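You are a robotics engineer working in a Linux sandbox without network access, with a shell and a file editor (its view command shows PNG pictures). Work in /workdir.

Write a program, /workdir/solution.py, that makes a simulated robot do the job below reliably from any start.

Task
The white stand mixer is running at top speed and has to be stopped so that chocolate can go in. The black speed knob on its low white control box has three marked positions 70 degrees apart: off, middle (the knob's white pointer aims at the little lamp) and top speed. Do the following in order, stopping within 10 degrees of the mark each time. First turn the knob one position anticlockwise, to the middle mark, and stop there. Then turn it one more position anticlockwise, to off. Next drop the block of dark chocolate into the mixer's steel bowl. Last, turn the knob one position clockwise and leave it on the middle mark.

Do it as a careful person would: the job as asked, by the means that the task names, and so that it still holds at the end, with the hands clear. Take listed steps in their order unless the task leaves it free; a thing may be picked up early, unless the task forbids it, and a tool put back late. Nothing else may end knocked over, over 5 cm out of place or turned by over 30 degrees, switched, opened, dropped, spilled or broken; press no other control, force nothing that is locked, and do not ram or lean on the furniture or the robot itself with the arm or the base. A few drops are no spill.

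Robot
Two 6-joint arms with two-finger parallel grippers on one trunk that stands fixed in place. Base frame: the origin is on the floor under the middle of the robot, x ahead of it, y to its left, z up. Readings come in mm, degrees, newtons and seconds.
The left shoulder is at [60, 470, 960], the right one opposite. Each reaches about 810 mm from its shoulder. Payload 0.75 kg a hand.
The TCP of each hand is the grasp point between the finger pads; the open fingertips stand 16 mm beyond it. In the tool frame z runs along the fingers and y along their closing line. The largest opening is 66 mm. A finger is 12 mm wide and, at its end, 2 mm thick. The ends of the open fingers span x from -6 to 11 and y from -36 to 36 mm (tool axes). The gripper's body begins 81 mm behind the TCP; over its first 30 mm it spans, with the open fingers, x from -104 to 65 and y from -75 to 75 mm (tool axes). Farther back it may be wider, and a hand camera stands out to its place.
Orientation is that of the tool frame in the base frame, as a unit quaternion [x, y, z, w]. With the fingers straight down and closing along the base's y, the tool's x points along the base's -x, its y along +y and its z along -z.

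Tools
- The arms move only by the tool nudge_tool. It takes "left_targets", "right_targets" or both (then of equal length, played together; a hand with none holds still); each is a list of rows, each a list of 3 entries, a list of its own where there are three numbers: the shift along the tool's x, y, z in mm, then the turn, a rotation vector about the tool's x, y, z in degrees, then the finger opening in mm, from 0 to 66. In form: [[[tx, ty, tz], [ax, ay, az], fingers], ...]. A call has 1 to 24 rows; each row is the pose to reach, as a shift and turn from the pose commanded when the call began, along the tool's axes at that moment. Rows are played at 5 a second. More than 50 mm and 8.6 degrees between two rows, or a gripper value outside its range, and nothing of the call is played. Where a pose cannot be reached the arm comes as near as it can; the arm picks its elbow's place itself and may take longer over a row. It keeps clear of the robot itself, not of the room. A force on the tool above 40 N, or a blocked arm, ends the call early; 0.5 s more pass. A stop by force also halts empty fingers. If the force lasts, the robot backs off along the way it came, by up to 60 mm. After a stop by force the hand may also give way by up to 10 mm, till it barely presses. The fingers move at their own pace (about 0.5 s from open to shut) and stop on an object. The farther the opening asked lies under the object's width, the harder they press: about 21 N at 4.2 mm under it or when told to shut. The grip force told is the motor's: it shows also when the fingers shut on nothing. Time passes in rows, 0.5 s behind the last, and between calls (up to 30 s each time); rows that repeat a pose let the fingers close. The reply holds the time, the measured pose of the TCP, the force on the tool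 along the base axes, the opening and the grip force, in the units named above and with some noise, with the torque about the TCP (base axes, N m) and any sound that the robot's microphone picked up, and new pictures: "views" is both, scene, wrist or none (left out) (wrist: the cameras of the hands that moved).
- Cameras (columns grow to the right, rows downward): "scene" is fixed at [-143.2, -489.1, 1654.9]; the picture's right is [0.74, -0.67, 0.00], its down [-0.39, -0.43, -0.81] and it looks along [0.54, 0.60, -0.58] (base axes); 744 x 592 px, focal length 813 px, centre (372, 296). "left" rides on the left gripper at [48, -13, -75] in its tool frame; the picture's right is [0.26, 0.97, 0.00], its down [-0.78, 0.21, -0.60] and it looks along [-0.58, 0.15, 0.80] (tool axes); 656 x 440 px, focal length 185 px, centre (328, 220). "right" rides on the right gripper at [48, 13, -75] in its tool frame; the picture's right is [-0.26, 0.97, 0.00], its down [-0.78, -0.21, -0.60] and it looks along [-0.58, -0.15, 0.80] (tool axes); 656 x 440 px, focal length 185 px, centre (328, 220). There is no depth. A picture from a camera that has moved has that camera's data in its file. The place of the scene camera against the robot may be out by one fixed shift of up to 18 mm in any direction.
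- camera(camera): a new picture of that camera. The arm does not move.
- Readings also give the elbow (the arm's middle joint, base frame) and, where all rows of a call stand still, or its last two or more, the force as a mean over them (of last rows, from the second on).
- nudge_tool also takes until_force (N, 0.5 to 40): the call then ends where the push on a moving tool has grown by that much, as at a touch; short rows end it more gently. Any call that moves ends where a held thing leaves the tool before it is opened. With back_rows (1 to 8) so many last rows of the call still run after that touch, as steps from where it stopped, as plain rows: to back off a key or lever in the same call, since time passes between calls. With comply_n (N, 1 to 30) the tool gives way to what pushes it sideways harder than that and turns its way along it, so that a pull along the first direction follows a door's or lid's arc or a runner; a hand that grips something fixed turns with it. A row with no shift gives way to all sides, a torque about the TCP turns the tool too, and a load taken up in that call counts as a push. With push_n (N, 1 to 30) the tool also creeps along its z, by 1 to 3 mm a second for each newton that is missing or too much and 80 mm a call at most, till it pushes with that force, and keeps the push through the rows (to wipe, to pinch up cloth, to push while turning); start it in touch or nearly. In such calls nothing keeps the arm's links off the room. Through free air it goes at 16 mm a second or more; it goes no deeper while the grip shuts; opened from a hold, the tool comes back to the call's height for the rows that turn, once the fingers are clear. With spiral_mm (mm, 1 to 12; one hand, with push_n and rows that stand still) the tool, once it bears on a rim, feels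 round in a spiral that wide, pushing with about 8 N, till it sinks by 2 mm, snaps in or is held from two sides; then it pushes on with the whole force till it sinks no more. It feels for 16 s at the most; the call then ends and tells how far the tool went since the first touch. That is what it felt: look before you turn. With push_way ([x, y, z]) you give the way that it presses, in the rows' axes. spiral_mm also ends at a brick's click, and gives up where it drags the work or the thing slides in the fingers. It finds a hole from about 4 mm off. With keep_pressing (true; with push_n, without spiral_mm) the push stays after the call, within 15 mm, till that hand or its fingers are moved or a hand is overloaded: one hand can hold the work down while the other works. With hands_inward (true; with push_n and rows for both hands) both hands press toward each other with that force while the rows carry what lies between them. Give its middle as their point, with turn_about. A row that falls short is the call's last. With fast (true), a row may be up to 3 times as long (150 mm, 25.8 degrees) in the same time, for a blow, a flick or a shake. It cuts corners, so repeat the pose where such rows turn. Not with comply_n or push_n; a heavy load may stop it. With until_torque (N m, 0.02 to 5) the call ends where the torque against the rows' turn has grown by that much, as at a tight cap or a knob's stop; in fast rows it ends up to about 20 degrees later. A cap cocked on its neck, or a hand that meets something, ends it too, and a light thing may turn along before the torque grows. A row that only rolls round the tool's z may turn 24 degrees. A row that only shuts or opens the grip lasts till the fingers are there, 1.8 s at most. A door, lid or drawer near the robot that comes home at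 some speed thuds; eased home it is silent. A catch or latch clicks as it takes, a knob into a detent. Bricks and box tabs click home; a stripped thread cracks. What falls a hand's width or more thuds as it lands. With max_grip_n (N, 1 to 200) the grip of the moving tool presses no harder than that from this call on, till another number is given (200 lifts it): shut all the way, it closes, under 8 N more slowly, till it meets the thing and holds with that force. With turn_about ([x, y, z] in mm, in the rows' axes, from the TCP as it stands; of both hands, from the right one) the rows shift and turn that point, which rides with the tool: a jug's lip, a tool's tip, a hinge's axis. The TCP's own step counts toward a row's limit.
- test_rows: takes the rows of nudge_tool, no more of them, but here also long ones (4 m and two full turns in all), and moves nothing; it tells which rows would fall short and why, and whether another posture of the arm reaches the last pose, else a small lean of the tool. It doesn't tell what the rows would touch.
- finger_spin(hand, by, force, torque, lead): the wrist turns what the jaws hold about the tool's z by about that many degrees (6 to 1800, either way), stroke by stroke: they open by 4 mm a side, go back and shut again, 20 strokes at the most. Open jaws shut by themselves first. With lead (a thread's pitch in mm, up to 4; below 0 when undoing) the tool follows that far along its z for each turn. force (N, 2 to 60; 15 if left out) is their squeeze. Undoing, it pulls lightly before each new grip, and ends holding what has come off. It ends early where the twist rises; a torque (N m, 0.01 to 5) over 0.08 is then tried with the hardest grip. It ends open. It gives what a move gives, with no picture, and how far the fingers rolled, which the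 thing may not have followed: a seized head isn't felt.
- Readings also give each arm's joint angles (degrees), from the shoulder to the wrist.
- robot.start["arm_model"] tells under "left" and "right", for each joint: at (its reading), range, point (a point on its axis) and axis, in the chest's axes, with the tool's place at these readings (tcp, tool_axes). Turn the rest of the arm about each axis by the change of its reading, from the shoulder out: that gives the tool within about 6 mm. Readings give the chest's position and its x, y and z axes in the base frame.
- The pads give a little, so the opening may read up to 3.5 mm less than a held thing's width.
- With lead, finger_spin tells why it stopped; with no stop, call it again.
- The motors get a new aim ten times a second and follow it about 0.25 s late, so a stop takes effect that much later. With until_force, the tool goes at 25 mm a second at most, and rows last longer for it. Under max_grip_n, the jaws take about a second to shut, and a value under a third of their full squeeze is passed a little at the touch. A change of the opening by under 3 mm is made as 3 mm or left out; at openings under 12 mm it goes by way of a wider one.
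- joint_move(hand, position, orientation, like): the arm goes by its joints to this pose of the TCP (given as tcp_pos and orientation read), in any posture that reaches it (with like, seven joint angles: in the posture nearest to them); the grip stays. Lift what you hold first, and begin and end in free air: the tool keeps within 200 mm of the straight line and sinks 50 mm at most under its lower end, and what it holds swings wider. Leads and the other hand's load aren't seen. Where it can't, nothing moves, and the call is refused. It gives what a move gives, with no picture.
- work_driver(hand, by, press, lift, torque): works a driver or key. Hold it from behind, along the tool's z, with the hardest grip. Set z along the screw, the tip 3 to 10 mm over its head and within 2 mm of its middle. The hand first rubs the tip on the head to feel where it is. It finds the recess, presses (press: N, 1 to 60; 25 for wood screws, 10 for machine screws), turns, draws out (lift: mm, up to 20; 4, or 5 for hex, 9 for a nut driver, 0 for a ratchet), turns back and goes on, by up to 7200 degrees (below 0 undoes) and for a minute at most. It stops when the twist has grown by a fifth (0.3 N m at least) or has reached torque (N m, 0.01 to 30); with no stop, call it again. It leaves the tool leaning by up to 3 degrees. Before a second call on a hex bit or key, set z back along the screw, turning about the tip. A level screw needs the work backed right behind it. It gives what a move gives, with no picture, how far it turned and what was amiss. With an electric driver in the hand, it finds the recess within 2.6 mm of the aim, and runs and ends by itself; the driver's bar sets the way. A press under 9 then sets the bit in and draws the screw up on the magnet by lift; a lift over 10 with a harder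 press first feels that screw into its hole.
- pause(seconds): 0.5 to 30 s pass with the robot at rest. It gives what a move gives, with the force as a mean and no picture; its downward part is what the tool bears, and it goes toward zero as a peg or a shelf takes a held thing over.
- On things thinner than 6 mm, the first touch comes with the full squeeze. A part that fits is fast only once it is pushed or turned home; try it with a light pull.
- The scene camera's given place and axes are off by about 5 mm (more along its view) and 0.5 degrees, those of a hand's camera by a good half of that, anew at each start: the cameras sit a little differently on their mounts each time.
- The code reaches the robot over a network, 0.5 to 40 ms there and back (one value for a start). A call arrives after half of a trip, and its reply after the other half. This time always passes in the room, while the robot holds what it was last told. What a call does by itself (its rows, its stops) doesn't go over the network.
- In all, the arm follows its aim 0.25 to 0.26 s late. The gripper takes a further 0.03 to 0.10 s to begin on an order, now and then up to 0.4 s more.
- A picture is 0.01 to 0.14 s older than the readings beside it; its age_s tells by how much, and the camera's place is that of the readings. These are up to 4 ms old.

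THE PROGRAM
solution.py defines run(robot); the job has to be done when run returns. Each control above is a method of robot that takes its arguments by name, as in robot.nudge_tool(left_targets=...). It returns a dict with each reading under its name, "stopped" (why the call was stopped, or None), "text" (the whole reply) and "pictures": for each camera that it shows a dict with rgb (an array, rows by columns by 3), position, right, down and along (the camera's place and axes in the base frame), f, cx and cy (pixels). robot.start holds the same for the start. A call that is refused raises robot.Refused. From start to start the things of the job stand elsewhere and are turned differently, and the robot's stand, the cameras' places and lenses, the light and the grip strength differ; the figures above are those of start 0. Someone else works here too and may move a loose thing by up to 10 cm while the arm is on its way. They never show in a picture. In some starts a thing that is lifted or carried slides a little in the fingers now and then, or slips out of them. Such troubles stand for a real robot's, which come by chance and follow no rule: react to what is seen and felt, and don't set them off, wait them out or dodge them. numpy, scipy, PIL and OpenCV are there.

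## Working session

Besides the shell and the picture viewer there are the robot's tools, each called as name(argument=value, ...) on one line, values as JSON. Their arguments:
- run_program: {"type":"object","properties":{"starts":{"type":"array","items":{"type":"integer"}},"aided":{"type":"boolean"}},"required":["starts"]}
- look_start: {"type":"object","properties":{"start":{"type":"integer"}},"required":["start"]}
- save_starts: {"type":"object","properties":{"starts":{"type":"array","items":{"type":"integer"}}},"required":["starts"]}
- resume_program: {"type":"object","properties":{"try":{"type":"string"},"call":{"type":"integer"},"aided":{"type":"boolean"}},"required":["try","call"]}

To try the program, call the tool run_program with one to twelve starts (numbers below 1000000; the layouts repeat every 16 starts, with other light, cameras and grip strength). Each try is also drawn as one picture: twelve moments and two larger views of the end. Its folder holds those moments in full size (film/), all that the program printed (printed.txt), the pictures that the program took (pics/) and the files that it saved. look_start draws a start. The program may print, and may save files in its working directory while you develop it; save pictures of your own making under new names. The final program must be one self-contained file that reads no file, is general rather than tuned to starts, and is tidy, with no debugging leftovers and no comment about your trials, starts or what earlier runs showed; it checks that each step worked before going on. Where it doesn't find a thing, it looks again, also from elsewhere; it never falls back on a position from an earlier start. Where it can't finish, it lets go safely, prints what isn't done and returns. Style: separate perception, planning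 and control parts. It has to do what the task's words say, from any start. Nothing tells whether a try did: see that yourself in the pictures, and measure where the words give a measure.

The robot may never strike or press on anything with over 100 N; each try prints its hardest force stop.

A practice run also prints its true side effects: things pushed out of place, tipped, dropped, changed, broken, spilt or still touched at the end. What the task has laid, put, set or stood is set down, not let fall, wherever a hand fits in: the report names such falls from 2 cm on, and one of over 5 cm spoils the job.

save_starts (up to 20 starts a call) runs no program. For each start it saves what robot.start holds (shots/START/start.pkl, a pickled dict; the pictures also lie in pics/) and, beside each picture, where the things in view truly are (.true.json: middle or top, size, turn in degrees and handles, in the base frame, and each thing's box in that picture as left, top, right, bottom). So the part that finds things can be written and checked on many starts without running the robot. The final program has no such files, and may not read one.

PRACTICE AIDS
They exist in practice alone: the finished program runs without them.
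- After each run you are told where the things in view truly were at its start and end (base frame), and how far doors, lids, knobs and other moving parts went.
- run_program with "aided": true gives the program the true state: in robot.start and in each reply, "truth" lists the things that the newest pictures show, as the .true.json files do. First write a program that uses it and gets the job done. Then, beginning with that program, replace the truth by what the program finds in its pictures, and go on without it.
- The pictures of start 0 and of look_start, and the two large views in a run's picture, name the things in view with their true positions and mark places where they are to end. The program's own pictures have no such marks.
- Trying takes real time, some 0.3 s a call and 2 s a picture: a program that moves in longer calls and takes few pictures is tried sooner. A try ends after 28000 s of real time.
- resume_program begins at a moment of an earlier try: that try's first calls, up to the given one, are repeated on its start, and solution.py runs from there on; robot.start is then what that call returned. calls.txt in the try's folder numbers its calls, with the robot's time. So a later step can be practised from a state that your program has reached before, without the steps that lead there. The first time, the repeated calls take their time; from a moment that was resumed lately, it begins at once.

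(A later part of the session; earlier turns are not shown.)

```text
t 22.0 cmd [ 410. -135. 1102.] err [  3.8   2.1 -20.1] [-2.   1.1 -0.2] F [3.4, 2.8, -6.4] [0.3, -0.22, 0.08] w 66.1 0.0 q [43.7, 13.9, 0.0, 69.4, -0.1, 79.0, -1.3] None []
t 24.7 cmd [ 445.  -95. 1058.] err [-1.9 -5.9  2.4] [ 1.8 -0.6 -7.4] F [-8.4, -7.6, -3.1] [0.29, -0.22, -0.01] w 66.1 0.1 q [43.7, 47.3, 0.0, 14.8, 0.7, 116.2, -62.6] None ['right hand out of reach, approached as far as the arm can: row 11 (row 11: the arm is stretched; short by 8.0 mm and 7.0 degrees)']
t 26.1 cmd [445. -95. 973.] err [  0.   -2.9 -17.7] [-0.   0.8 -7.5] F [21.1, 21.0, 4.2] [-0.23, 0.29, -0.07] w 66.1 0.0 q [43.8, 39.7, 0.0, 49.9, 0.6, 91.1, -62.8] None []

start 5: the program ran to its end; ended at 25 s after 15 calls; force stops 0; side effects: none; picture: runs/004_start5/film.png
truly, at the start (base frame, mm): cream mixer speed dial middle [520.0, -25.0, 928.0], turned to 140.0 degrees (shut 0.0, open 140.0); chocolate block middle [468.0, -131.0, 868.0], turned 17.0 degrees; cream mixer bowl middle [506.0, 115.0, 958.0], turned 29.0 degrees; lid middle [485.0, -210.0, 991.0], turned -90.0 degrees; single cream carton middle [485.0, -210.0, 926.0], turned -90.0 degrees; cream mixer whisk middle [515.0, 130.0, 962.0], turned to 9889.7 degrees (shut 0.0, open 360.0)
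truly, at the end (base frame, mm): chocolate block middle [468.0, -131.0, 868.0], turned 17.0 degrees; cream mixer bowl middle [506.0, 115.0, 958.0], turned 29.0 degrees; single cream carton middle [485.0, -210.0, 926.0], turned -90.0 degrees; lid middle [485.0, -210.0, 991.0], turned -90.0 degrees; cream mixer whisk middle [515.0, 130.0, 962.0], turned to 45351.3 degrees (shut 0.0, open 360.0); cream dish middle [725.0, -190.0, 891.0], turned -90.0 degrees; cream mixer head middle [601.0, 130.0, 1169.0], turned to -0.0 degrees (shut 0.0, open 58.0)
truly, parts that move: cream mixer speed dial turns from 0 (shut) to 140 (open) degrees: 140 at the start, 140 to 140 on the way, 140 at the end; cream mixer whisk turns from 0 (shut) to 360 (open) degrees: 9889.7 at the start, 9889.7 to 45351.3 on the way, 45351.3 at the end; cream mixer head turns from 0 (shut) to 58 (open) degrees: -0 at the start, -0 to -0 on the way, -0 at the end
0.1, -19.2, 0.0, 90.8, 0.0, 108.9, -0.2] None []
t 3.7 cmd [ 300. -420. 1180.] err [ 0.9 -1.1  0. ] [-0.3  0.2 -0.1] F [7.8, -0.9, 10.9] [-0.14, 0.4, 0.14] w 66.0 0.0 q [-14.1, -30.9, 0.0, 102.2, 32.1, 94.1, -62.5] None []
t 6.4 cmd [ 390. -145. 1122.] err [-0.1  0.1 -2.1] [-0.7  0.1  0. ] F [-8.8, -9.9, -6.6] [-0.02, 0.09, 0.05] w 66.0 0.1 q [44.8, 27.2, 0.0, 39.2, -0.5, 114.2, -0.5] None []
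t 8.3 cmd [ 470. -115. 1132.] err [  4.2   4.2 -18.7] [-1.8  1.3 -0.1] F [23.0, 16.6, 12.9] [-0.33, 0.21, 0.0] w 66.0 0.1 q [36.2, 23.9, 0.0, 50.7, 13.4, 81.0, -27.9] None []
t 9.7 cmd [ 430.  -95. 1072.] err [  4.3   2.3 -16.4] [-2.   1.4 -0.1] F [15.5, 14.0, 6.9] [-0.19, 0.36, 0.04] w 66.0 0.1 q [45.5, 12.7, 0.0, 80.3, -0.9, 54.3, 0.7] None []
t 11.0 cmd [483.6 -61.4 993.3] err [-1.7 -0.3 -4. ] [-0.9  0.2  0.2] F [-8.6, -6.6, 0.3] [-0.35, 0.26, 0.0] w 66.0 0.0 q [43.9, 22.4, 0.0, 81.3, 0.7, 37.2, -1.8] None []
t 12.7 cmd [508.4 -68.5 985.6] err [-1.4 -1.1 -4.2] [-1.1  0.2 -0. ] F [-18.8, -10.8, -4.3] [0.05, -0.33, -0.18] w 66.0 0.0 q [34.0, 30.6, 0.0, 69.1, 30.9, 53.2, -54.0] None []
t 14.2 cmd [528.6 -73.7 981.5] err [-0.5 -0.7 -5.1] [-1.2  0.2  0.1] F [-27.1, -13.0, -4.4] [0.01, -0.3, -0.26] w 66.0 0.1 q [27.8, 46.0, 0.0, 44.9, 42.6, 77.4, -77.5] None []
t 16.2 cmd [ 492.8  -83.3 1008.6] err [  3.5  -0.9 -20.1] [-1.6  1.5  0.2] F [18.3, 11.7, 1.6] [-0.1, 0.36, 0.23] w 66.0 0.2 q [35.3, 24.8, 0.0, 76.9, 25.2, 47.4, -41.7] None []
t 17.3 cmd [507.8 -51.2 966.5] err [-0.8 -4.2 -4.8] [-1.   0.4  0. ] F [-14.9, -13.7, -2.7] [-0.15, 0.39, 0.13] w 66.0 0.1 q [37.3, 30.7, 0.0, 72.8, 25.0, 43.8, -41.0] None []
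t 18.6 cmd [ 487.4  -94.9 1023.9] err [  2.2   3.1 -19. ] [-1.2  1.3 -0. ] F [16.5, 13.6, 0.8] [0.31, -0.19, -0.2] w 66.0 0.0 q [35.0, 22.0, 0.0, 78.4, 25.1, 48.4, -41.4] None []
t 20.0 cmd [ 490.  -35. 1097.] err [  1.5  -1.7 -19.1] [-2.   1.5  0.2] F [-7.2, -5.7, -6.3] [-0.27, 0.17, 0.17] w 66.0 0.1 q [38.3, 21.8, 0.0, 71.5, 32.8, 42.3, -42.3] None []
t 21.9 cmd [ 410. -135. 1102.] err [  3.2   1.1 -19. ] [-1.8  1.2  0.2] F [-0.9, -0.9, -10.0] [0.33, -0.21, 0.04] w 66.0 0.0 q [43.5, 13.6, 0.0, 69.6, 0.1, 78.9, -1.8] None []
t 23.7 cmd [ 468. -131. 1058.] err [-0.9  0.4  0.8] [ 0.1 -1.2  0.8] F [-3.5, -1.4, 1.8] [0.14, -0.33, 0.01] w 66.0 0.1 q [40.1, 48.0, 0.0, 13.7, -0.8, 117.5, 21.8] None []
t 25.1 cmd [ 468. -131.  973.] err [ -2.1  -1.9 -24. ] [-2.2  1.5  0.9] F [5.7, 5.9, -3.1] [-0.35, 0.22, 0.02] w 66.0 0.1 q [40.0, 39.5, 0.0, 51.5, -0.7, 91.6, 22.0] None []

start 7: the program ran to its end; ended at 24 s after 15 calls; force stops 0; side effects: none; picture: runs/004_start7/film.png
truly, at the start (base frame, mm): cream mixer speed dial middle [520.0, -25.0, 928.0], turned to 140.0 degrees (shut 0.0, open 140.0); chocolate block middle [455.0, -129.0, 868.0], turned -132.0 degrees; cream mixer bowl middle [498.0, 141.0, 958.0], turned -63.0 degrees; lid middle [485.0, -210.0, 991.0], turned -90.0 degrees; single cream carton middle [485.0, -210.0, 926.0], turned -90.0 degrees; cream mixer whisk middle [515.0, 130.0, 962.0], turned to 9889.7 degrees (shut 0.0, open 360.0)
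truly, at the end (base frame, mm): cream mixer speed dial middle [520.0, -25.0, 928.0], turned to 140.0 degrees (shut 0.0, open 140.0); chocolate block middle [455.0, -129.0, 868.0], turned -132.0 degrees; cream mixer bowl middle [498.0, 141.0, 958.0], turned -63.0 degrees; single cream carton middle [485.0, -210.0, 926.0], turned -90.0 degrees; lid middle [485.0, -210.0, 991.0], turned -90.0 degrees; cream mixer whisk middle [515.0, 130.0, 962.0], turned to 44417.3 degrees (shut 0.0, open 360.0); cream dish middle [725.0, -190.0, 891.0], turned -90.0 degrees; cream mixer head middle [601.0, 130.0, 1169.0], turned to -0.0 degrees (shut 0.0, open 58.0)
truly, parts that move: cream mixer speed dial turns from 0 (shut) to 140 (open) degrees: 140 at the start, 140 to 140 on the way, 140 at the end; cream mixer whisk turns from 0 (shut) to 360 (open) degrees: 9889.7 at the start, 9889.7 to 44417.3 on the way, 44417.3 at the end; cream mixer head turns from 0 (shut) to 58 (open) degrees: -0 at the start, -0 to -0 on the way, -0 at the end
0, -19.2, 0.0, 90.7, 0.1, 108.8, 0.1] None []
t 3.7 cmd [ 300. -420. 1180.] err [ 2.3 -1.  -0.9] [-0.1  0.6  0. ] F [7.4, -1.5, 7.8] [-0.11, 0.23, 0.06] w 66.0 0.1 q [-14.0, -30.5, 0.0, 102.1, 32.2, 94.1, -62.4] None []
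t 6.2 cmd [ 390. -145. 1122.] err [-0.1  0.8 -3. ] [-0.5  0.  -0.1] F [-16.4, -16.0, -14.7] [0.41, -0.25, 0.05] w 66.0 0.1 q [44.8, 27.1, 0.0, 39.6, -0.4, 113.8, -0.3] None []
t 8.2 cmd [ 470. -115. 1132.] err [  4.2   3.7 -17.2] [-1.9  1.4 -0. ] F [17.9, 14.4, 9.4] [-0.37, 0.32, 0.06] w 66.0 0.1 q [36.0, 24.1, 0.0, 50.0, 13.5, 81.8, -28.0] None []
t 9.5 cmd [ 430.  -95. 1072.] err [  2.4   1.2 -17.1] [-1.9  1.2 -0. ] F [13.7, 13.3, 4.2] [-0.28, 0.37, 0.05] w 66.0 0.0 q [45.6, 12.2, 0.0, 81.2, -0.9, 53.8, 0.7] None []
t 10.8 cmd [483.6 -61.4 993.3] err [-1.6 -4.  -5.1] [-1.   0.5  0.2] F [-11.1, -9.9, 0.5] [-0.42, 0.32, 0.02] w 66.0 0.0 q [43.6, 22.1, 0.0, 81.9, 1.1, 37.1, -2.5] None []
t 12.6 cmd [508.4 -68.5 985.6] err [ 0.2 -1.6 -2.6] [-0.7 -0.3  0.1] F [-13.4, -8.9, -1.8] [0.1, -0.43, -0.24] w 66.0 0.0 q [33.9, 30.4, 0.0, 69.4, 31.2, 52.6, -54.5] None []
t 14.1 cmd [528.6 -73.7 981.5] err [ 1.5 -0.9 -4.8] [-0.7  0.1 -0. ] F [-23.5, -11.1, -3.5] [-0.01, -0.32, -0.34] w 66.0 0.1 q [27.6, 46.2, 0.0, 44.7, 43.0, 77.2, -77.7] None []
t 16.0 cmd [ 492.8  -83.3 1008.6] err [  2.2  -0.3 -20.8] [-1.7  1.4  0.3] F [17.1, 11.1, 0.8] [-0.13, 0.44, 0.25] w 66.0 0.0 q [35.4, 24.7, 0.0, 77.3, 25.3, 47.1, -42.0] None []
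t 17.1 cmd [507.8 -51.2 966.5] err [ 0.2 -3.8 -5.6] [-1.   0.2  0.3] F [-13.6, -12.0, -0.6] [-0.22, 0.37, 0.23] w 66.0 0.1 q [37.3, 30.8, 0.0, 72.9, 25.2, 43.5, -41.4] None []
t 18.5 cmd [ 487.4  -94.9 1023.9] err [  3.9   2.7 -21. ] [-1.4  1.   0.2] F [15.0, 12.8, -0.4] [0.27, -0.27, -0.22] w 66.0 0.1 q [34.9, 22.3, 0.0, 78.4, 25.3, 48.1, -42.0] None []
t 19.8 cmd [ 490.  -35. 1097.] err [  2.4  -0.4 -22.9] [-2.   1.3  0.2] F [-1.1, -0.7, -3.8] [-0.33, 0.34, 0.26] w 66.0 0.0 q [38.4, 22.2, 0.0, 71.6, 32.8, 41.9, -42.6] None []
t 21.8 cmd [ 410. -135. 1102.] err [  1.7   1.7 -19.1] [-1.7  1.2  0.1] F [1.4, 0.9, -7.5] [0.35, -0.24, 0.02] w 66.0 0.1 q [43.7, 13.4, 0.0, 69.9, 0.1, 78.9, -1.4] None []
t 23.1 cmd [ 455. -129. 1058.] err [0.3 1.9 1.4] [ 0.1 -0.5  0. ] F [-7.1, -4.2, -0.7] [0.37, -0.3, 0.01] w 66.0 0.0 q [41.0, 42.0, 0.0, 25.3, -0.3, 112.3, -7.2] None []
t 24.4 cmd [ 455. -129.  973.] err [ -1.   -0.8 -19.6] [-1.9  1.4  0.2] F [20.8, 17.9, 2.2] [-0.24, 0.38, 0.02] w 66.0 0.0 q [41.0, 37.3, 0.0, 54.6, -0.5, 90.6, -7.2] None []

start 8: the program ran to its end; ended at 27 s after 15 calls; force stops 0; side effects: none; picture: runs/004_start8/film.png
truly, at the start (base frame, mm): cream mixer speed dial middle [520.0, -75.0, 928.0], turned to 140.0 degrees (shut 0.0, open 140.0); chocolate block middle [396.0, -107.0, 868.0], turned -60.0 degrees; cream mixer bowl middle [485.0, 62.0, 958.0], turned 79.0 degrees; lid middle [485.0, -260.0, 991.0], turned -90.0 degrees; single cream carton middle [485.0, -260.0, 926.0], turned -90.0 degrees
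truly, at the end (base frame, mm): cream mixer speed dial middle [520.0, -75.0, 928.0], turned to 140.0 degrees (shut 0.0, open 140.0); chocolate block middle [396.0, -107.0, 868.0], turned -60.0 degrees; cream mixer bowl middle [485.0, 62.0, 958.0], turned 79.0 degrees; lid middle [485.0, -260.0, 991.0], turned -90.0 degrees; single cream carton middle [485.0, -260.0, 926.0], turned -90.0 degrees; cream mixer whisk middle [515.0, 80.0, 962.0], turned to 48379.5 degrees (shut 0.0, open 360.0); cream mixer head middle [601.0, 80.0, 1169.0], turned to -0.0 degrees (shut 0.0, open 58.0); cream dish middle [725.0, -240.0, 891.0], turned -90.0 degrees
truly, parts that move: cream mixer speed dial turns from 0 (shut) to 140 (open) degrees: 140 at the start, 140 to 140 on the way, 140 at the end; cream mixer whisk turns from 0 (shut) to 360 (open) degrees: 18521.6 at the start, 18521.6 to 48379.5 on the way, 48379.5 at the end; cream mixer head turns from 0 (shut) to 58 (open) degrees: -0 at the start, -0 to -0 on the way, -0 at the end
-0.1, 108.9, 0.1] None []
t 3.8 cmd [ 300. -420. 1180.] err [ 1.4 -1.  -1. ] [-0.1  0.5 -0.1] F [8.7, -0.8, 10.0] [-0.12, 0.35, 0.08] w 65.9 0.2 q [-14.2, -30.8, 0.0, 102.3, 32.3, 94.1, -62.4] None []
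t 6.1 cmd [ 390. -195. 1122.] err [-1.6 -0.8 -2.5] [-0.5 -0.2  0.3] F [-14.8, -14.4, -13.1] [0.28, -0.19, 0.05] w 65.9 0.1 q [40.1, 16.3, 0.0, 56.6, -0.5, 107.2, -5.4] None []
t 8.1 cmd [ 470. -165. 1132.] err [  3.5   2.2 -12.1] [-1.3  1.  -0.2] F [17.4, 10.3, 10.7] [-0.27, 0.23, 0.04] w 65.9 0.1 q [30.5, 16.3, 0.0, 61.4, 16.2, 78.9, -34.1] None []
t 9.4 cmd [ 430. -145. 1072.] err [  2.6   1.3 -13.4] [-1.5  1.3  0.1] F [14.6, 11.1, 4.6] [-0.13, 0.34, 0.04] w 65.9 0.1 q [40.2, 5.5, 0.0, 89.6, 3.3, 52.1, -6.3] None []
t 10.8 cmd [ 483.6 -111.4  993.3] err [-1.9 -0.6 -0.7] [-0.7  0.   0.2] F [-6.4, -3.8, 1.4] [-0.18, 0.28, 0.09] w 65.9 0.1 q [39.0, 15.8, 0.0, 90.8, 6.3, 34.2, -10.3] None []
t 12.5 cmd [ 508.4 -118.5  985.6] err [-2.  -1.5 -3.1] [-0.6  0.3  0.2] F [-18.1, -7.8, -3.3] [-0.05, -0.29, -0.15] w 65.9 0.1 q [28.8, 25.0, 0.0, 78.3, 35.1, 52.9, -62.1] None []
t 14.1 cmd [ 528.6 -123.7  981.5] err [-0.5 -1.3 -3.5] [-0.8  0.1  0.1] F [-23.6, -9.0, -4.1] [-0.13, -0.23, -0.21] w 65.9 0.1 q [22.9, 39.6, 0.0, 56.5, 44.2, 77.0, -84.9] None []
t 16.0 cmd [ 492.8 -133.3 1008.6] err [  2.9  -1.4 -17.3] [-1.3  1.4  0. ] F [19.3, 9.3, 1.3] [-0.04, 0.31, 0.17] w 65.9 0.0 q [30.0, 19.2, 0.0, 85.4, 29.7, 47.0, -49.8] None []
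t 17.1 cmd [ 507.8 -101.2  966.5] err [-1.6 -2.9 -4.5] [-1.1  0.2  0.1] F [-14.3, -10.1, -0.5] [-0.24, 0.14, 0.22] w 65.9 0.2 q [32.7, 24.9, 0.0, 82.4, 29.7, 42.2, -49.4] None []
t 18.5 cmd [ 487.4 -144.9 1023.9] err [  2.1   5.  -17.3] [-1.1  1.   0.2] F [16.1, 10.6, 0.6] [0.2, -0.21, -0.16] w 65.9 0.1 q [29.8, 16.8, 0.0, 86.1, 29.3, 48.3, -49.3] None []
t 19.9 cmd [ 490.  -85. 1097.] err [  3.3   0.6 -23.7] [-1.9  1.5  0.1] F [-2.6, -2.4, -6.0] [-0.24, 0.14, 0.15] w 65.9 0.1 q [33.3, 16.4, 0.0, 80.6, 38.9, 42.2, -51.1] None []
t 21.9 cmd [ 410. -185. 1102.] err [  1.8   0.4 -16.7] [-1.7  1.4  0.2] F [-0.8, -1.6, -9.5] [0.26, -0.16, 0.08] w 65.9 0.0 q [38.2, 6.5, 0.0, 78.9, 2.1, 76.9, -7.3] None []
t 25.9 cmd [ 396. -107. 1058.] err [ 0.4 -1.7 -3.1] [-0.8  0.   0.1] F [-12.4, -14.3, -8.5] [0.04, -0.09, 0.04] w 65.9 0.0 q [47.2, 30.3, 0.0, 47.0, -0.4, 103.2, 107.0] None []
t 27.2 cmd [ 396. -107.  973.] err [  1.7  -0.2 -15.3] [-1.6  0.8  0.1] F [14.5, 17.2, 3.1] [-0.21, 0.18, 0.02] w 65.9 0.1 q [47.2, 30.4, 0.0, 65.5, -0.4, 85.8, 107.2] None []

start 10: the program ran to its end; ended at 26 s after 15 calls; force stops 0; side effects: none; picture: runs/004_start10/film.png
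truly, at the start (base frame, mm): cream mixer speed dial middle [470.0, -25.0, 928.0], turned to 140.0 degrees (shut 0.0, open 140.0); chocolate block middle [345.0, -83.0, 868.0], turned -69.0 degrees; cream mixer bowl middle [454.0, 115.0, 958.0], turned -14.0 degrees; lid middle [435.0, -210.0, 991.0], turned -90.0 degrees; single cream carton middle [435.0, -210.0, 926.0], turned -90.0 degrees; cream mixer head middle [551.0, 130.0, 1169.0], turned to -0.0 degrees (shut 0.0, open 58.0); cream mixer whisk middle [465.0, 130.0, 962.0], turned to 9889.7 degrees (shut 0.0, open 360.0)
truly, at the end (base frame, mm): cream mixer speed dial middle [470.0, -25.0, 928.0], turned to 140.0 degrees (shut 0.0, open 140.0); chocolate block middle [345.0, -83.0, 868.0], turned -69.0 degrees; cream mixer bowl middle [454.0, 115.0, 958.0], turned -14.0 degrees; lid middle [435.0, -210.0, 991.0], turned -90.0 degrees; single cream carton middle [435.0, -210.0, 926.0], turned -90.0 degrees; cream mixer whisk middle [465.0, 130.0, 962.0], turned to 46469.2 degrees (shut 0.0, open 360.0); cream dish middle [675.0, -190.0, 891.0], turned -90.0 degrees; cream mixer head middle [551.0, 130.0, 1169.0], turned to -0.0 degrees (shut 0.0, open 58.0)
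truly, parts that move: cream mixer speed dial turns from 0 (shut) to 140 (open) degrees: 140 at the start, 140 to 140 on the way, 140 at the end; cream mixer head turns from 0 (shut) to 58 (open) degrees: -0 at the start, -0 to -0 on the way, -0 at the end; cream mixer whisk turns from 0 (shut) to 360 (open) degrees: 9889.7 at the start, 9889.7 to 46469.2 on the way, 46469.2 at the end
0, -19.2, 0.0, 90.7, -0.1, 109.0, -0.2] None []
t 3.7 cmd [ 300. -420. 1180.] err [ 1.7 -0.8 -0.4] [-0.2  0.5 -0.2] F [9.3, -0.9, 9.6] [-0.09, 0.32, 0.11] w 66.0 0.0 q [-13.9, -30.7, 0.0, 102.1, 32.0, 94.1, -62.1] None []
t 6.2 cmd [ 340. -145. 1122.] err [ 0.  -1.7 -2.2] [-0.6 -0.1  0. ] F [-12.0, -15.4, -14.5] [0.29, -0.14, 0.06] w 66.0 0.0 q [49.3, 16.6, 0.0, 56.1, -0.5, 107.7, 4.2] None []
t 8.2 cmd [ 420. -115. 1132.] err [  4.4   3.8 -15.6] [-1.6  1.  -0.1] F [17.1, 14.5, 9.4] [-0.31, 0.19, 0.05] w 66.0 0.0 q [40.1, 13.9, 0.0, 65.3, 12.0, 75.4, -25.2] None []
t 9.5 cmd [ 380.  -95. 1072.] err [  3.7   2.7 -13.1] [-1.7  1.  -0. ] F [11.9, 12.8, 6.3] [-0.24, 0.28, 0.02] w 66.0 0.1 q [50.9, 5.9, 0.0, 89.1, -4.7, 52.3, 7.5] None []
t 10.9 cmd [433.6 -61.4 993.3] err [-1.4 -0.5 -1.2] [-1.   0.  -0.2] F [-5.3, -5.7, 2.8] [-0.2, 0.25, -0.07] w 66.0 0.0 q [48.7, 15.7, 0.0, 90.9, -5.1, 34.2, 6.7] None []
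t 12.6 cmd [458.4 -68.5 985.6] err [-1.6 -1.  -3.2] [-0.7 -0.1  0.1] F [-15.3, -9.8, -2.8] [0.1, -0.22, -0.2] w 66.0 0.1 q [37.5, 22.2, 0.0, 82.9, 31.9, 46.6, -54.2] None []
t 14.1 cmd [478.6 -73.7 981.5] err [-1.2 -0.8 -4.3] [-1.   0.  -0.1] F [-19.9, -10.2, -3.0] [-0.07, -0.25, -0.23] w 66.0 0.0 q [30.4, 34.0, 0.0, 66.6, 44.6, 68.4, -82.4] None []
t 16.1 cmd [ 442.8  -83.3 1008.6] err [  3.    0.4 -17.9] [-1.5  1.3  0.3] F [16.5, 11.3, 0.3] [-0.12, 0.29, 0.13] w 66.0 0.1 q [39.3, 17.1, 0.0, 88.7, 24.6, 42.0, -39.6] None []
t 17.2 cmd [457.8 -51.2 966.5] err [-0.7 -3.4 -5.4] [-1.1  0.2 -0. ] F [-12.8, -13.3, -1.0] [-0.13, 0.32, 0.11] w 66.0 0.1 q [41.3, 23.2, 0.0, 85.4, 24.1, 37.4, -38.5] None []
t 18.5 cmd [ 437.4  -94.9 1023.9] err [  2.6   3.1 -15.9] [-1.5  0.8 -0. ] F [14.4, 12.1, 0.3] [0.24, -0.18, -0.09] w 66.0 0.0 q [39.0, 14.1, 0.0, 89.7, 23.5, 43.4, -38.5] None []
t 19.8 cmd [ 440.  -35. 1097.] err [  1.2   0.1 -17.6] [-1.9  1.1 -0.1] F [-1.3, -2.6, -3.0] [-0.27, 0.22, 0.16] w 66.0 0.0 q [42.8, 14.0, 0.0, 82.9, 30.6, 36.5, -39.1] None []
t 21.8 cmd [ 360. -135. 1102.] err [  3.    2.1 -16.8] [-1.9  1.3  0.2] F [0.6, -0.6, -8.7] [0.29, -0.17, 0.06] w 66.0 0.0 q [48.7, 6.6, 0.0, 78.7, -1.6, 77.0, 3.6] None []
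t 24.5 cmd [ 345.  -83. 1058.] err [ 1.  -1.3 -2.5] [-0.4  0.  -0.5] F [-14.5, -19.7, -11.1] [0.33, -0.11, -0.04] w 66.0 0.1 q [53.6, 26.3, 0.0, 53.7, -0.3, 100.5, -57.1] None []
t 25.8 cmd [345. -83. 973.] err [ 2.  -0.2 -5.8] [-0.9  0.1 -0.1] F [7.6, 9.8, 4.9] [-0.25, 0.22, -0.03] w 66.0 0.1 q [53.7, 26.4, 0.0, 70.5, -0.6, 84.0, -57.2] None []

start 11: the program ran to its end; ended at 25 s after 15 calls; force stops 0; side effects: none; picture: runs/004_start11/film.png
truly, at the start (base frame, mm): cream mixer speed dial middle [470.0, -25.0, 928.0], turned to 140.0 degrees (shut 0.0, open 140.0); chocolate block middle [354.0, -51.0, 868.0], turned 40.0 degrees; cream mixer bowl middle [485.0, 134.0, 958.0], turned 87.0 degrees; lid middle [435.0, -210.0, 991.0], turned -90.0 degrees; single cream carton middle [435.0, -210.0, 926.0], turned -90.0 degrees; cream mixer head middle [551.0, 130.0, 1169.0], turned to -0.0 degrees (shut 0.0, open 58.0); cream mixer whisk middle [465.0, 130.0, 962.0], turned to 9889.7 degrees (shut 0.0, open 360.0)
truly, at the end (base frame, mm): cream mixer speed dial middle [470.0, -25.0, 928.0], turned to 140.0 degrees (shut 0.0, open 140.0); chocolate block middle [354.0, -51.0, 868.0], turned 40.0 degrees; cream mixer bowl middle [485.0, 134.0, 958.0], turned 87.0 degrees; single cream carton middle [435.0, -210.0, 926.0], turned -90.0 degrees; lid middle [435.0, -210.0, 991.0], turned -90.0 degrees; cream mixer whisk middle [465.0, 130.0, 962.0], turned to 44955.1 degrees (shut 0.0, open 360.0); cream mixer head middle [551.0, 130.0, 1169.0], turned to -0.0 degrees (shut 0.0, open 58.0); cream dish middle [675.0, -190.0, 891.0], turned -90.0 degrees
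truly, parts that move: cream mixer speed dial turns from 0 (shut) to 140 (open) degrees: 140 at the start, 140 to 140 on the way, 140 at the end; cream mixer head turns from 0 (shut) to 58 (open) degrees: -0 at the start, -0 to -0 on the way, -0 at the end; cream mixer whisk turns from 0 (shut) to 360 (open) degrees: 9889.7 at the start, 9889.7 to 44955.1 on the way, 44955.1 at the end
0.1, -19.3, 0.0, 90.7, 0.1, 108.9, 0.0] None []
t 3.8 cmd [ 300. -420. 1180.] err [ 2.2 -1.2 -2. ] [-0.1  0.4  0.1] F [8.9, -2.2, 10.3] [-0.1, 0.45, 0.13] w 66.0 0.2 q [-14.1, -30.6, 0.0, 102.4, 32.3, 94.0, -62.7] None []
t 6.3 cmd [ 340. -145. 1122.] err [-1.8 -1.1  0.2] [-0.5 -0.3  0.1] F [-11.4, -15.0, -12.4] [0.39, -0.22, 0.05] w 66.0 0.1 q [49.6, 16.3, 0.0, 56.1, -0.6, 107.8, 4.3] None []
t 8.3 cmd [ 420. -115. 1132.] err [  2.3   3.3 -16.4] [-2.1  1.5 -0. ] F [13.5, 11.6, 6.9] [-0.37, 0.27, 0.08] w 66.0 0.1 q [40.2, 13.9, 0.0, 65.4, 11.9, 75.9, -25.1] None []
t 9.7 cmd [ 380.  -95. 1072.] err [  2.4   2.  -16.1] [-2.1  1.   0.3] F [12.5, 13.2, 5.6] [-0.32, 0.34, -0.01] w 66.0 0.0 q [50.9, 5.8, 0.0, 89.7, -4.7, 52.0, 7.2] None []
t 11.1 cmd [433.6 -61.4 993.3] err [-1.8 -0.5  1.4] [-0.5 -0.4  0.2] F [-1.6, -1.1, 5.9] [-0.34, 0.34, -0.05] w 66.0 0.1 q [48.6, 15.4, 0.0, 91.2, -4.7, 33.7, 6.1] None []
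t 12.8 cmd [458.4 -68.5 985.6] err [-1.6 -0.6 -1. ] [-0.7 -0.  -0.1] F [-14.2, -8.9, -2.5] [0.08, -0.35, -0.21] w 66.0 0.0 q [37.5, 22.1, 0.0, 82.7, 31.7, 46.8, -53.7] None []
t 14.4 cmd [478.6 -73.7 981.5] err [-0.3 -0.8 -1.7] [-0.9 -0.1  0. ] F [-18.7, -9.5, -3.0] [0.0, -0.35, -0.28] w 66.0 0.0 q [30.3, 34.0, 0.0, 66.0, 44.4, 68.8, -82.2] None []
t 16.3 cmd [ 442.8  -83.3 1008.6] err [  3.3  -0.6 -18.6] [-1.8  1.4  0.4] F [16.4, 11.8, -0.6] [-0.15, 0.4, 0.2] w 66.0 0.1 q [39.2, 17.1, 0.0, 88.6, 24.4, 42.3, -39.6] None []
t 17.4 cmd [457.8 -51.2 966.5] err [-1.7 -3.7 -2.9] [-1.   0.   0.5] F [-11.8, -10.7, -0.2] [-0.35, 0.27, 0.24] w 66.0 0.1 q [41.3, 22.9, 0.0, 85.5, 24.5, 37.6, -39.4] None []
t 18.8 cmd [ 437.4  -94.9 1023.9] err [  1.3   3.5 -18.5] [-1.5  1.1  0.3] F [13.9, 13.5, -1.3] [0.33, -0.25, -0.17] w 66.0 0.0 q [39.0, 14.3, 0.0, 89.9, 23.9, 43.3, -38.9] None []
t 20.1 cmd [ 440.  -35. 1097.] err [  1.5  -0.3 -18.6] [-2.4  0.9  0.2] F [-1.1, -3.0, -4.8] [-0.37, 0.2, 0.27] w 66.0 0.0 q [42.8, 14.1, 0.0, 82.8, 30.0, 36.8, -39.1] None []
t 22.1 cmd [ 360. -135. 1102.] err [  3.6   0.5 -16.1] [-1.9  1.   0.1] F [1.6, 0.2, -7.4] [0.32, -0.25, 0.03] w 66.0 0.0 q [48.6, 6.3, 0.0, 79.1, -1.7, 76.7, 3.5] None []
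t 23.4 cmd [ 354.  -51. 1058.] err [ 1.6 -1.4 -0.8] [-0.6 -0.5  0.2] F [-14.7, -21.7, -12.3] [0.34, -0.33, 0.02] w 66.0 0.1 q [55.0, 36.4, 0.0, 35.9, -0.7, 107.9, 14.5] None []
t 24.8 cmd [354. -51. 973.] err [  1.6  -1.  -21. ] [-2.4  0.8  0.4] F [16.4, 22.8, 2.0] [-0.43, 0.15, 0.02] w 66.0 0.0 q [55.0, 35.1, 0.0, 58.7, -0.7, 88.7, 14.6] None []

start 12: the program ran to its end; ended at 25 s after 15 calls; force stops 0; side effects: none; picture: runs/004_start12/film.png
truly, at the start (base frame, mm): cream mixer speed dial middle [570.0, -125.0, 928.0], turned to 140.0 degrees (shut 0.0, open 140.0); chocolate block middle [463.0, -178.0, 868.0], turned 95.0 degrees; cream mixer bowl middle [566.0, 20.0, 958.0], turned 55.0 degrees; lid middle [535.0, -310.0, 991.0], turned -90.0 degrees; single cream carton middle [535.0, -310.0, 926.0], turned -90.0 degrees
truly, at the end (base frame, mm): cream mixer speed dial middle [570.0, -125.0, 928.0], turned to 140.0 degrees (shut 0.0, open 140.0); chocolate block middle [463.0, -178.0, 868.0], turned 95.0 degrees; cream mixer bowl middle [566.0, 20.0, 958.0], turned 55.0 degrees; lid middle [535.0, -310.0, 991.0], turned -90.0 degrees; single cream carton middle [535.0, -310.0, 926.0], turned -90.0 degrees; cream mixer whisk middle [565.0, 30.0, 962.0], turned to 45450.3 degrees (shut 0.0, open 360.0); cream dish middle [775.0, -290.0, 891.0], turned -90.0 degrees; cream mixer head middle [651.0, 30.0, 1169.0], turned to -0.0 degrees (shut 0.0, open 58.0)
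truly, parts that move: cream mixer speed dial turns from 0 (shut) to 140 (open) degrees: 140 at the start, 140 to 140 on the way, 140 at the end; cream mixer whisk turns from 0 (shut) to 360 (open) degrees: 18224.4 at the start, 18224.4 to 45450.3 on the way, 45450.3 at the end; cream mixer head turns from 0 (shut) to 58 (open) degrees: -0 at the start, -0 to -0 on the way, -0 at the end
 90.8, -0.1, 108.9, -0.2] None []
t 3.8 cmd [ 300. -420. 1180.] err [ 1.6 -0.8 -0.7] [-0.1  0.6 -0.2] F [8.1, -1.7, 9.2] [-0.08, 0.35, 0.14] w 65.9 0.1 q [-14.0, -30.7, 0.0, 102.2, 32.2, 94.1, -62.1] None []
t 5.9 cmd [ 440. -245. 1122.] err [ 0.8 -0.3 -1.4] [-0.3  0.  -0.1] F [-18.1, -10.9, -14.8] [0.25, -0.27, 0.08] w 65.9 0.2 q [30.7, 20.3, 0.0, 50.3, -0.3, 109.6, -14.3] None []
t 7.8 cmd [ 520. -215. 1132.] err [-1.1 -0.1  1.3] [-0.3 -0.   0. ] F [-4.7, -0.2, 1.6] [-0.29, 0.32, 0.08] w 65.9 0.1 q [21.7, 20.6, 0.0, 52.5, 19.8, 84.6, -41.4] None []
t 9.2 cmd [ 480. -195. 1072.] err [  3.2  -0.8 -13.9] [-1.2  1.7 -0. ] F [16.8, 7.6, 5.1] [-0.11, 0.38, 0.1] w 65.9 0.1 q [29.5, 7.9, 0.0, 86.6, 10.6, 54.0, -19.2] None []
t 10.5 cmd [ 533.6 -161.4  993.3] err [-0.1 -2.1 -0.8] [-0.4  0.1 -0.1] F [-3.8, -3.2, 2.9] [-0.24, 0.33, 0.12] w 65.9 0.0 q [29.6, 18.3, 0.0, 87.1, 15.9, 37.0, -24.9] None []
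t 12.2 cmd [ 558.4 -168.5  985.6] err [-1.5 -0.2 -3.7] [-0.4  0.4 -0.1] F [-19.7, -6.7, -3.6] [0.07, -0.27, -0.26] w 65.9 0.0 q [21.0, 30.1, 0.0, 70.1, 36.6, 59.8, -67.1] None []
t 13.8 cmd [ 578.6 -173.7  981.5] err [-0.1  0.  -4. ] [-0.7  0.5 -0.2] F [-30.9, -6.7, -4.6] [-0.05, -0.31, -0.31] w 65.9 0.2 q [16.3, 49.4, 0.0, 38.6, 44.1, 87.2, -83.7] None []
t 15.7 cmd [ 542.8 -183.3 1008.6] err [  3.   -0.5 -17.5] [-1.   1.6  0.1] F [20.3, 6.7, 1.5] [0.03, 0.34, 0.2] w 65.9 0.1 q [21.6, 23.8, 0.0, 78.3, 33.0, 53.4, -57.4] None []
t 16.9 cmd [ 557.8 -151.2  966.5] err [-1.8 -3.2 -4.4] [-0.8  0.4  0.2] F [-17.2, -9.8, -1.2] [-0.2, 0.28, 0.26] w 65.9 0.1 q [24.4, 28.8, 0.0, 76.0, 33.2, 48.6, -57.2] None []
t 18.2 cmd [ 537.4 -194.9 1023.9] err [  3.3   2.6 -17.1] [-0.8  1.3  0. ] F [17.9, 8.4, 0.1] [0.18, -0.28, -0.23] w 65.9 0.0 q [20.8, 21.4, 0.0, 79.1, 32.9, 54.9, -57.3] None []
t 19.5 cmd [ 540. -135. 1097.] err [  3.   -0.5 -25.9] [-1.5  2.5 -0.1] F [1.0, -1.2, -6.0] [-0.21, 0.26, 0.27] w 65.9 0.1 q [24.3, 20.5, 0.0, 74.7, 43.7, 49.9, -58.2] None []
t 21.5 cmd [ 460. -235. 1102.] err [  3.7   0.2 -16.3] [-1.3  1.5  0. ] F [2.7, 0.8, -7.4] [0.25, -0.29, 0.0] w 65.9 0.0 q [28.0, 9.8, 0.0, 74.4, 5.4, 78.6, -17.4] None []
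t 23.8 cmd [ 463. -178. 1058.] err [ 1.  -1.5 -2.6] [-0.6  0.1 -0.4] F [-20.8, -16.5, -11.9] [0.28, -0.27, -0.02] w 65.9 0.1 q [35.9, 31.4, 0.0, 45.0, -0.4, 103.9, -58.9] None []
t 25.1 cmd [ 463. -178.  973.] err [  1.1  -1.8 -12.8] [-1.3  1.2 -0.3] F [18.1, 13.1, 3.9] [-0.13, 0.38, -0.02] w 65.9 0.0 q [35.9, 30.9, 0.0, 64.3, -0.4, 86.6, -58.9] None []

start 13: the program ran to its end; ended at 28 s after 15 calls; force stops 0; side effects: none; picture: runs/004_start13/film.png
truly, at the start (base frame, mm): cream mixer speed dial middle [470.0, -75.0, 928.0], turned to 140.0 degrees (shut 0.0, open 140.0); chocolate block middle [385.0, -91.0, 868.0], turned -58.0 degrees; cream mixer bowl middle [472.0, 65.0, 958.0], turned 32.0 degrees; lid middle [435.0, -260.0, 991.0], turned -90.0 degrees; single cream carton middle [435.0, -260.0, 926.0], turned -90.0 degrees; cream mixer head middle [551.0, 80.0, 1169.0], turned to -0.0 degrees (shut 0.0, open 58.0); cream mixer whisk middle [465.0, 80.0, 962.0], turned to 10328.4 degrees (shut 0.0, open 360.0)
truly, at the end (base frame, mm): cream mixer speed dial middle [470.0, -75.0, 928.0], turned to 140.0 degrees (shut 0.0, open 140.0); chocolate block middle [385.0, -91.0, 868.0], turned -58.0 degrees; cream mixer bowl middle [472.0, 65.0, 958.0], turned 32.0 degrees; lid middle [435.0, -260.0, 991.0], turned -90.0 degrees; single cream carton middle [435.0, -260.0, 926.0], turned -90.0 degrees; cream mixer whisk middle [465.0, 80.0, 962.0], turned to 50657.8 degrees (shut 0.0, open 360.0); cream mixer head middle [551.0, 80.0, 1169.0], turned to -0.0 degrees (shut 0.0, open 58.0); cream dish middle [675.0, -240.0, 891.0], turned -90.0 degrees
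truly, parts that move: cream mixer speed dial turns from 0 (shut) to 140 (open) degrees: 140 at the start, 140 to 140 on the way, 140 at the end; cream mixer head turns from 0 (shut) to 58 (open) degrees: -0 at the start, -0 to -0 on the way, -0 at the end; cream mixer whisk turns from 0 (shut) to 360 (open) degrees: 10328.4 at the start, 10328.4 to 50657.8 on the way, 50657.8 at the end
0.0 q [-0.9, -18.7, 0.0, 90.8, 0.7, 108.8, -0.7] None []
t 5.5 cmd [ 300. -420. 1180.] err [ 2.4 -4.3 -2.5] [ 1.   0.8 -0.2] F [9.3, -3.1, 10.2] [-0.12, 0.35, 0.07] w 66.1 0.1 q [-15.8, -30.3, 0.0, 102.5, 33.5, 94.6, -63.4] None []
t 7.7 cmd [ 340. -195. 1122.] err [-2.5 -2.8  2.3] [ 0.6 -0.1  0.4] F [-12.0, -11.5, -11.5] [0.32, -0.12, 0.03] w 66.1 0.1 q [44.3, 7.1, 0.0, 68.7, 0.3, 103.7, -1.1] None []
t 9.6 cmd [ 420. -165. 1132.] err [ 3.2  0.3 -9.9] [-0.6  1.2 -0.1] F [12.2, 8.4, 6.2] [-0.29, 0.21, 0.05] w 66.1 0.0 q [33.7, 6.7, 0.0, 74.5, 15.7, 74.5, -31.9] None []
t 11.0 cmd [ 380. -145. 1072.] err [ 3.   0.6 -9. ] [-0.7  1.1  0.1] F [13.2, 11.0, 4.0] [-0.2, 0.28, 0.02] w 66.1 0.0 q [45.2, -1.9, 0.0, 98.1, 0.2, 50.2, 0.1] None []
t 12.3 cmd [ 433.6 -111.4  993.3] err [-1.9 -0.   6.8] [ 0.5 -0.2  0.3] F [-0.5, 0.7, 6.3] [-0.3, 0.2, 0.02] w 66.1 0.0 q [43.5, 8.4, 0.0, 100.3, 2.5, 30.8, -3.4] None []
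t 14.1 cmd [ 458.4 -118.5  985.6] err [-2.6 -0.6  2.2] [ 0.1 -0.   0. ] F [-15.5, -7.4, -2.6] [0.01, -0.27, -0.15] w 66.1 0.0 q [32.0, 16.3, 0.0, 91.3, 36.8, 47.1, -62.5] None []
t 15.7 cmd [ 478.6 -123.7  981.5] err [-1.9 -0.1  1.3] [0.1 0.2 0. ] F [-19.2, -8.4, -2.4] [-0.08, -0.23, -0.24] w 66.1 0.2 q [25.1, 28.7, 0.0, 74.9, 46.7, 69.9, -89.2] None []
t 17.6 cmd [ 442.8 -133.3 1008.6] err [  2.4   0.4 -11.5] [-0.5  1.4  0.5] F [16.9, 9.6, 1.4] [-0.06, 0.3, 0.16] w 66.1 0.1 q [33.4, 11.1, 0.0, 96.4, 30.7, 42.8, -49.0] None []
t 18.7 cmd [ 457.8 -101.2  966.5] err [-1.9 -2.8  0.5] [0.2 0.6 0.2] F [-13.5, -10.3, -0.8] [-0.17, 0.22, 0.21] w 66.1 0.0 q [36.0, 17.0, 0.0, 94.3, 31.9, 37.2, -49.5] None []
t 20.1 cmd [ 437.4 -144.9 1023.9] err [  2.    3.1 -12. ] [-0.4  1.3  0.3] F [15.1, 10.3, -1.3] [0.19, -0.25, -0.16] w 66.1 0.1 q [32.8, 8.5, 0.0, 97.2, 30.0, 44.4, -48.2] None []
t 21.4 cmd [ 440.  -85. 1097.] err [  1.2  -1.1 -16.4] [-1.4  1.5  0.3] F [-0.4, -1.0, -7.1] [-0.22, 0.18, 0.23] w 66.1 0.1 q [37.0, 7.8, 0.0, 91.5, 38.9, 38.0, -49.8] None []
t 23.4 cmd [ 360. -185. 1102.] err [  1.5   0.1 -12.4] [-0.9  1.6  0.1] F [1.3, 1.1, -9.2] [0.25, -0.19, 0.04] w 66.1 0.0 q [42.8, -1.3, 0.0, 87.9, 1.2, 75.2, -2.4] None []
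t 27.1 cmd [ 385.  -91. 1058.] err [-1.2 -0.2  2.5] [0.1 0.1 0.4] F [-17.7, -21.4, -12.0] [0.18, -0.26, 0.03] w 66.1 0.1 q [49.4, 31.6, 0.0, 43.7, 0.1, 104.7, 107.0] None []
t 28.5 cmd [385. -91. 973.] err [  0.2   1.  -14.9] [-1.5  1.3  0.4] F [18.6, 20.2, 2.3] [-0.32, 0.13, 0.05] w 66.1 0.1 q [49.4, 31.7, 0.0, 63.2, 0.1, 87.0, 107.0] None []

start 14: the program ran to its end; ended at 26 s after 15 calls; force stops 0; side effects: none; picture: runs/004_start14/film.png
truly, at the start (base frame, mm): cream mixer speed dial middle [520.0, -75.0, 928.0], turned to 140.0 degrees (shut 0.0, open 140.0); chocolate block middle [406.0, -203.0, 868.0], turned -9.0 degrees; cream mixer bowl middle [529.0, 100.0, 958.0], turned 89.0 degrees; lid middle [485.0, -260.0, 991.0], turned -90.0 degrees; single cream carton middle [485.0, -260.0, 926.0], turned -90.0 degrees
truly, at the end (base frame, mm): cream mixer speed dial middle [520.0, -75.0, 928.0], turned to 140.0 degrees (shut 0.0, open 140.0); chocolate block middle [406.0, -203.0, 868.0], turned -9.0 degrees; cream mixer bowl middle [529.0, 100.0, 958.0], turned 89.0 degrees; lid middle [485.0, -260.0, 991.0], turned -90.0 degrees; single cream carton middle [485.0, -260.0, 926.0], turned -90.0 degrees; cream mixer whisk middle [515.0, 80.0, 962.0], turned to 46667.3 degrees (shut 0.0, open 360.0); cream dish middle [725.0, -240.0, 891.0], turned -90.0 degrees; cream mixer head middle [601.0, 80.0, 1169.0], turned to -0.0 degrees (shut 0.0, open 58.0)
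truly, parts that move: cream mixer speed dial turns from 0 (shut) to 140 (open) degrees: 140 at the start, 140 to 140 on the way, 140 at the end; cream mixer whisk turns from 0 (shut) to 360 (open) degrees: 18705.6 at the start, 18705.6 to 46667.3 on the way, 46667.3 at the end; cream mixer head turns from 0 (shut) to 58 (open) degrees: -0 at the start, -0 to -0 on the way, -0 at the end
0.0, 90.8, 0.0, 108.9, 0.2] None []
t 3.9 cmd [ 300. -420. 1180.] err [ 2.4 -0.9 -1.4] [-0.1  0.9 -0.2] F [8.9, -0.7, 10.3] [-0.13, 0.29, 0.07] w 66.0 0.0 q [-13.8, -30.4, 0.0, 102.1, 32.0, 94.2, -61.9] None []
t 6.2 cmd [ 390. -195. 1122.] err [-0.1 -1.1 -2.2] [-0.3  0.   0. ] F [-16.0, -14.8, -15.2] [0.35, -0.24, 0.06] w 66.0 0.0 q [39.8, 16.6, 0.0, 56.1, -0.2, 107.5, -5.4] None []
t 8.2 cmd [ 470. -165. 1132.] err [  3.3   2.7 -13.1] [-1.5  1.4 -0.3] F [16.4, 10.2, 10.6] [-0.37, 0.29, 0.08] w 66.0 0.0 q [30.6, 16.6, 0.0, 60.9, 16.1, 79.4, -33.8] None []
t 9.6 cmd [ 430. -145. 1072.] err [  2.7   1.1 -14.6] [-1.7  1.2  0.2] F [16.0, 11.9, 5.6] [-0.21, 0.35, 0.05] w 66.0 0.1 q [40.2, 5.6, 0.0, 89.7, 3.1, 51.9, -6.3] None []
t 10.9 cmd [ 483.6 -111.4  993.3] err [-1.9 -1.  -0.7] [-0.8  0.1 -0.1] F [-5.1, -2.1, 3.1] [-0.34, 0.24, 0.01] w 66.0 0.1 q [39.1, 15.8, 0.0, 90.8, 6.0, 34.3, -9.8] None []
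t 12.7 cmd [ 508.4 -118.5  985.6] err [-2.  -1.7 -4.5] [-0.7  0.3  0. ] F [-19.4, -8.6, -2.8] [0.05, -0.32, -0.21] w 66.0 0.0 q [28.8, 24.9, 0.0, 78.8, 35.2, 52.4, -62.1] None []
t 14.2 cmd [ 528.6 -123.7  981.5] err [-1.5 -1.8 -4.8] [-1.   0.3  0. ] F [-26.7, -10.3, -5.3] [-0.06, -0.33, -0.28] w 66.0 0.1 q [22.9, 39.4, 0.0, 57.0, 44.1, 76.8, -84.8] None []
t 16.2 cmd [ 492.8 -133.3 1008.6] err [  2.9  -0.7 -18.3] [-1.3  1.6 -0.1] F [19.7, 10.6, 1.0] [-0.03, 0.39, 0.23] w 66.0 0.0 q [30.0, 19.3, 0.0, 85.4, 29.9, 47.0, -49.9] None []
t 17.4 cmd [ 507.8 -101.2  966.5] err [-1.6 -4.7 -4.9] [-1.1  0.4  0. ] F [-16.2, -12.0, -1.8] [-0.27, 0.28, 0.29] w 66.0 0.2 q [32.5, 24.8, 0.0, 82.6, 30.0, 42.4, -49.6] None []
t 18.7 cmd [ 487.4 -144.9 1023.9] err [  2.2   2.8 -16.9] [-1.2  1.2  0. ] F [17.6, 11.3, 0.1] [0.17, -0.27, -0.18] w 66.0 0.0 q [29.5, 16.6, 0.0, 86.3, 29.4, 48.4, -49.5] None []
t 20.1 cmd [ 490.  -85. 1097.] err [  1.9  -0.5 -24.9] [-2.   2.1 -0. ] F [-2.4, -2.2, -6.6] [-0.29, 0.27, 0.26] w 66.0 0.0 q [33.2, 16.3, 0.0, 80.8, 39.1, 42.5, -50.9] None []
t 22.1 cmd [ 410. -185. 1102.] err [  3.1   0.8 -19. ] [-1.8  1.7 -0. ] F [0.0, -0.2, -10.2] [0.33, -0.3, 0.01] w 66.0 0.1 q [38.1, 7.0, 0.0, 78.6, 2.1, 77.1, -7.1] None []
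t 24.6 cmd [ 406. -203. 1058.] err [-1.5  0.2 -1.9] [-0.8 -0.1  0.4] F [-16.3, -12.5, -12.0] [0.21, -0.38, 0.02] w 66.0 0.1 q [38.1, 15.6, 0.0, 70.0, -0.6, 94.8, 46.6] None []
t 26.0 cmd [ 406. -203.  973.] err [0.3 0.5 3.2] [-0.4 -0.5  0.3] F [3.7, 3.5, 7.8] [-0.33, 0.29, 0.07] w 66.0 0.0 q [38.0, 16.5, 0.0, 84.0, -0.6, 79.4, 46.7] None []

start 15: the program ran to its end; ended at 28 s after 15 calls; force stops 0; side effects: none; picture: runs/004_start15/film.png
truly, at the start (base frame, mm): cream mixer speed dial middle [470.0, -75.0, 928.0], turned to 140.0 degrees (shut 0.0, open 140.0); chocolate block middle [366.0, -96.0, 868.0], turned -62.0 degrees; cream mixer bowl middle [449.0, 71.0, 958.0], turned -47.0 degrees; lid middle [435.0, -260.0, 991.0], turned -90.0 degrees; single cream carton middle [435.0, -260.0, 926.0], turned -90.0 degrees; cream mixer head middle [551.0, 80.0, 1169.0], turned to -0.0 degrees (shut 0.0, open 58.0); cream mixer whisk middle [465.0, 80.0, 962.0], turned to 10328.4 degrees (shut 0.0, open 360.0)
truly, at the end (base frame, mm): cream mixer speed dial middle [470.0, -75.0, 928.0], turned to 140.0 degrees (shut 0.0, open 140.0); chocolate block middle [366.0, -96.0, 868.0], turned -62.0 degrees; cream mixer bowl middle [449.0, 71.0, 958.0], turned -47.0 degrees; lid middle [435.0, -260.0, 991.0], turned -90.0 degrees; single cream carton middle [435.0, -260.0, 926.0], turned -90.0 degrees; cream mixer whisk middle [465.0, 80.0, 962.0], turned to 50261.6 degrees (shut 0.0, open 360.0); cream mixer head middle [551.0, 80.0, 1169.0], turned to -0.0 degrees (shut 0.0, open 58.0); cream dish middle [675.0, -240.0, 891.0], turned -90.0 degrees
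truly, parts that move: cream mixer speed dial turns from 0 (shut) to 140 (open) degrees: 140 at the start, 140 to 140 on the way, 140 at the end; cream mixer head turns from 0 (shut) to 58 (open) degrees: -0 at the start, -0 to -0 on the way, -0 at the end; cream mixer whisk turns from 0 (shut) to 360 (open) degrees: 10328.4 at the start, 10328.4 to 50261.6 on the way, 50261.6 at the end
0 0.1 q [-0.7, -18.6, 0.0, 90.3, 0.7, 109.2, -0.5] None []
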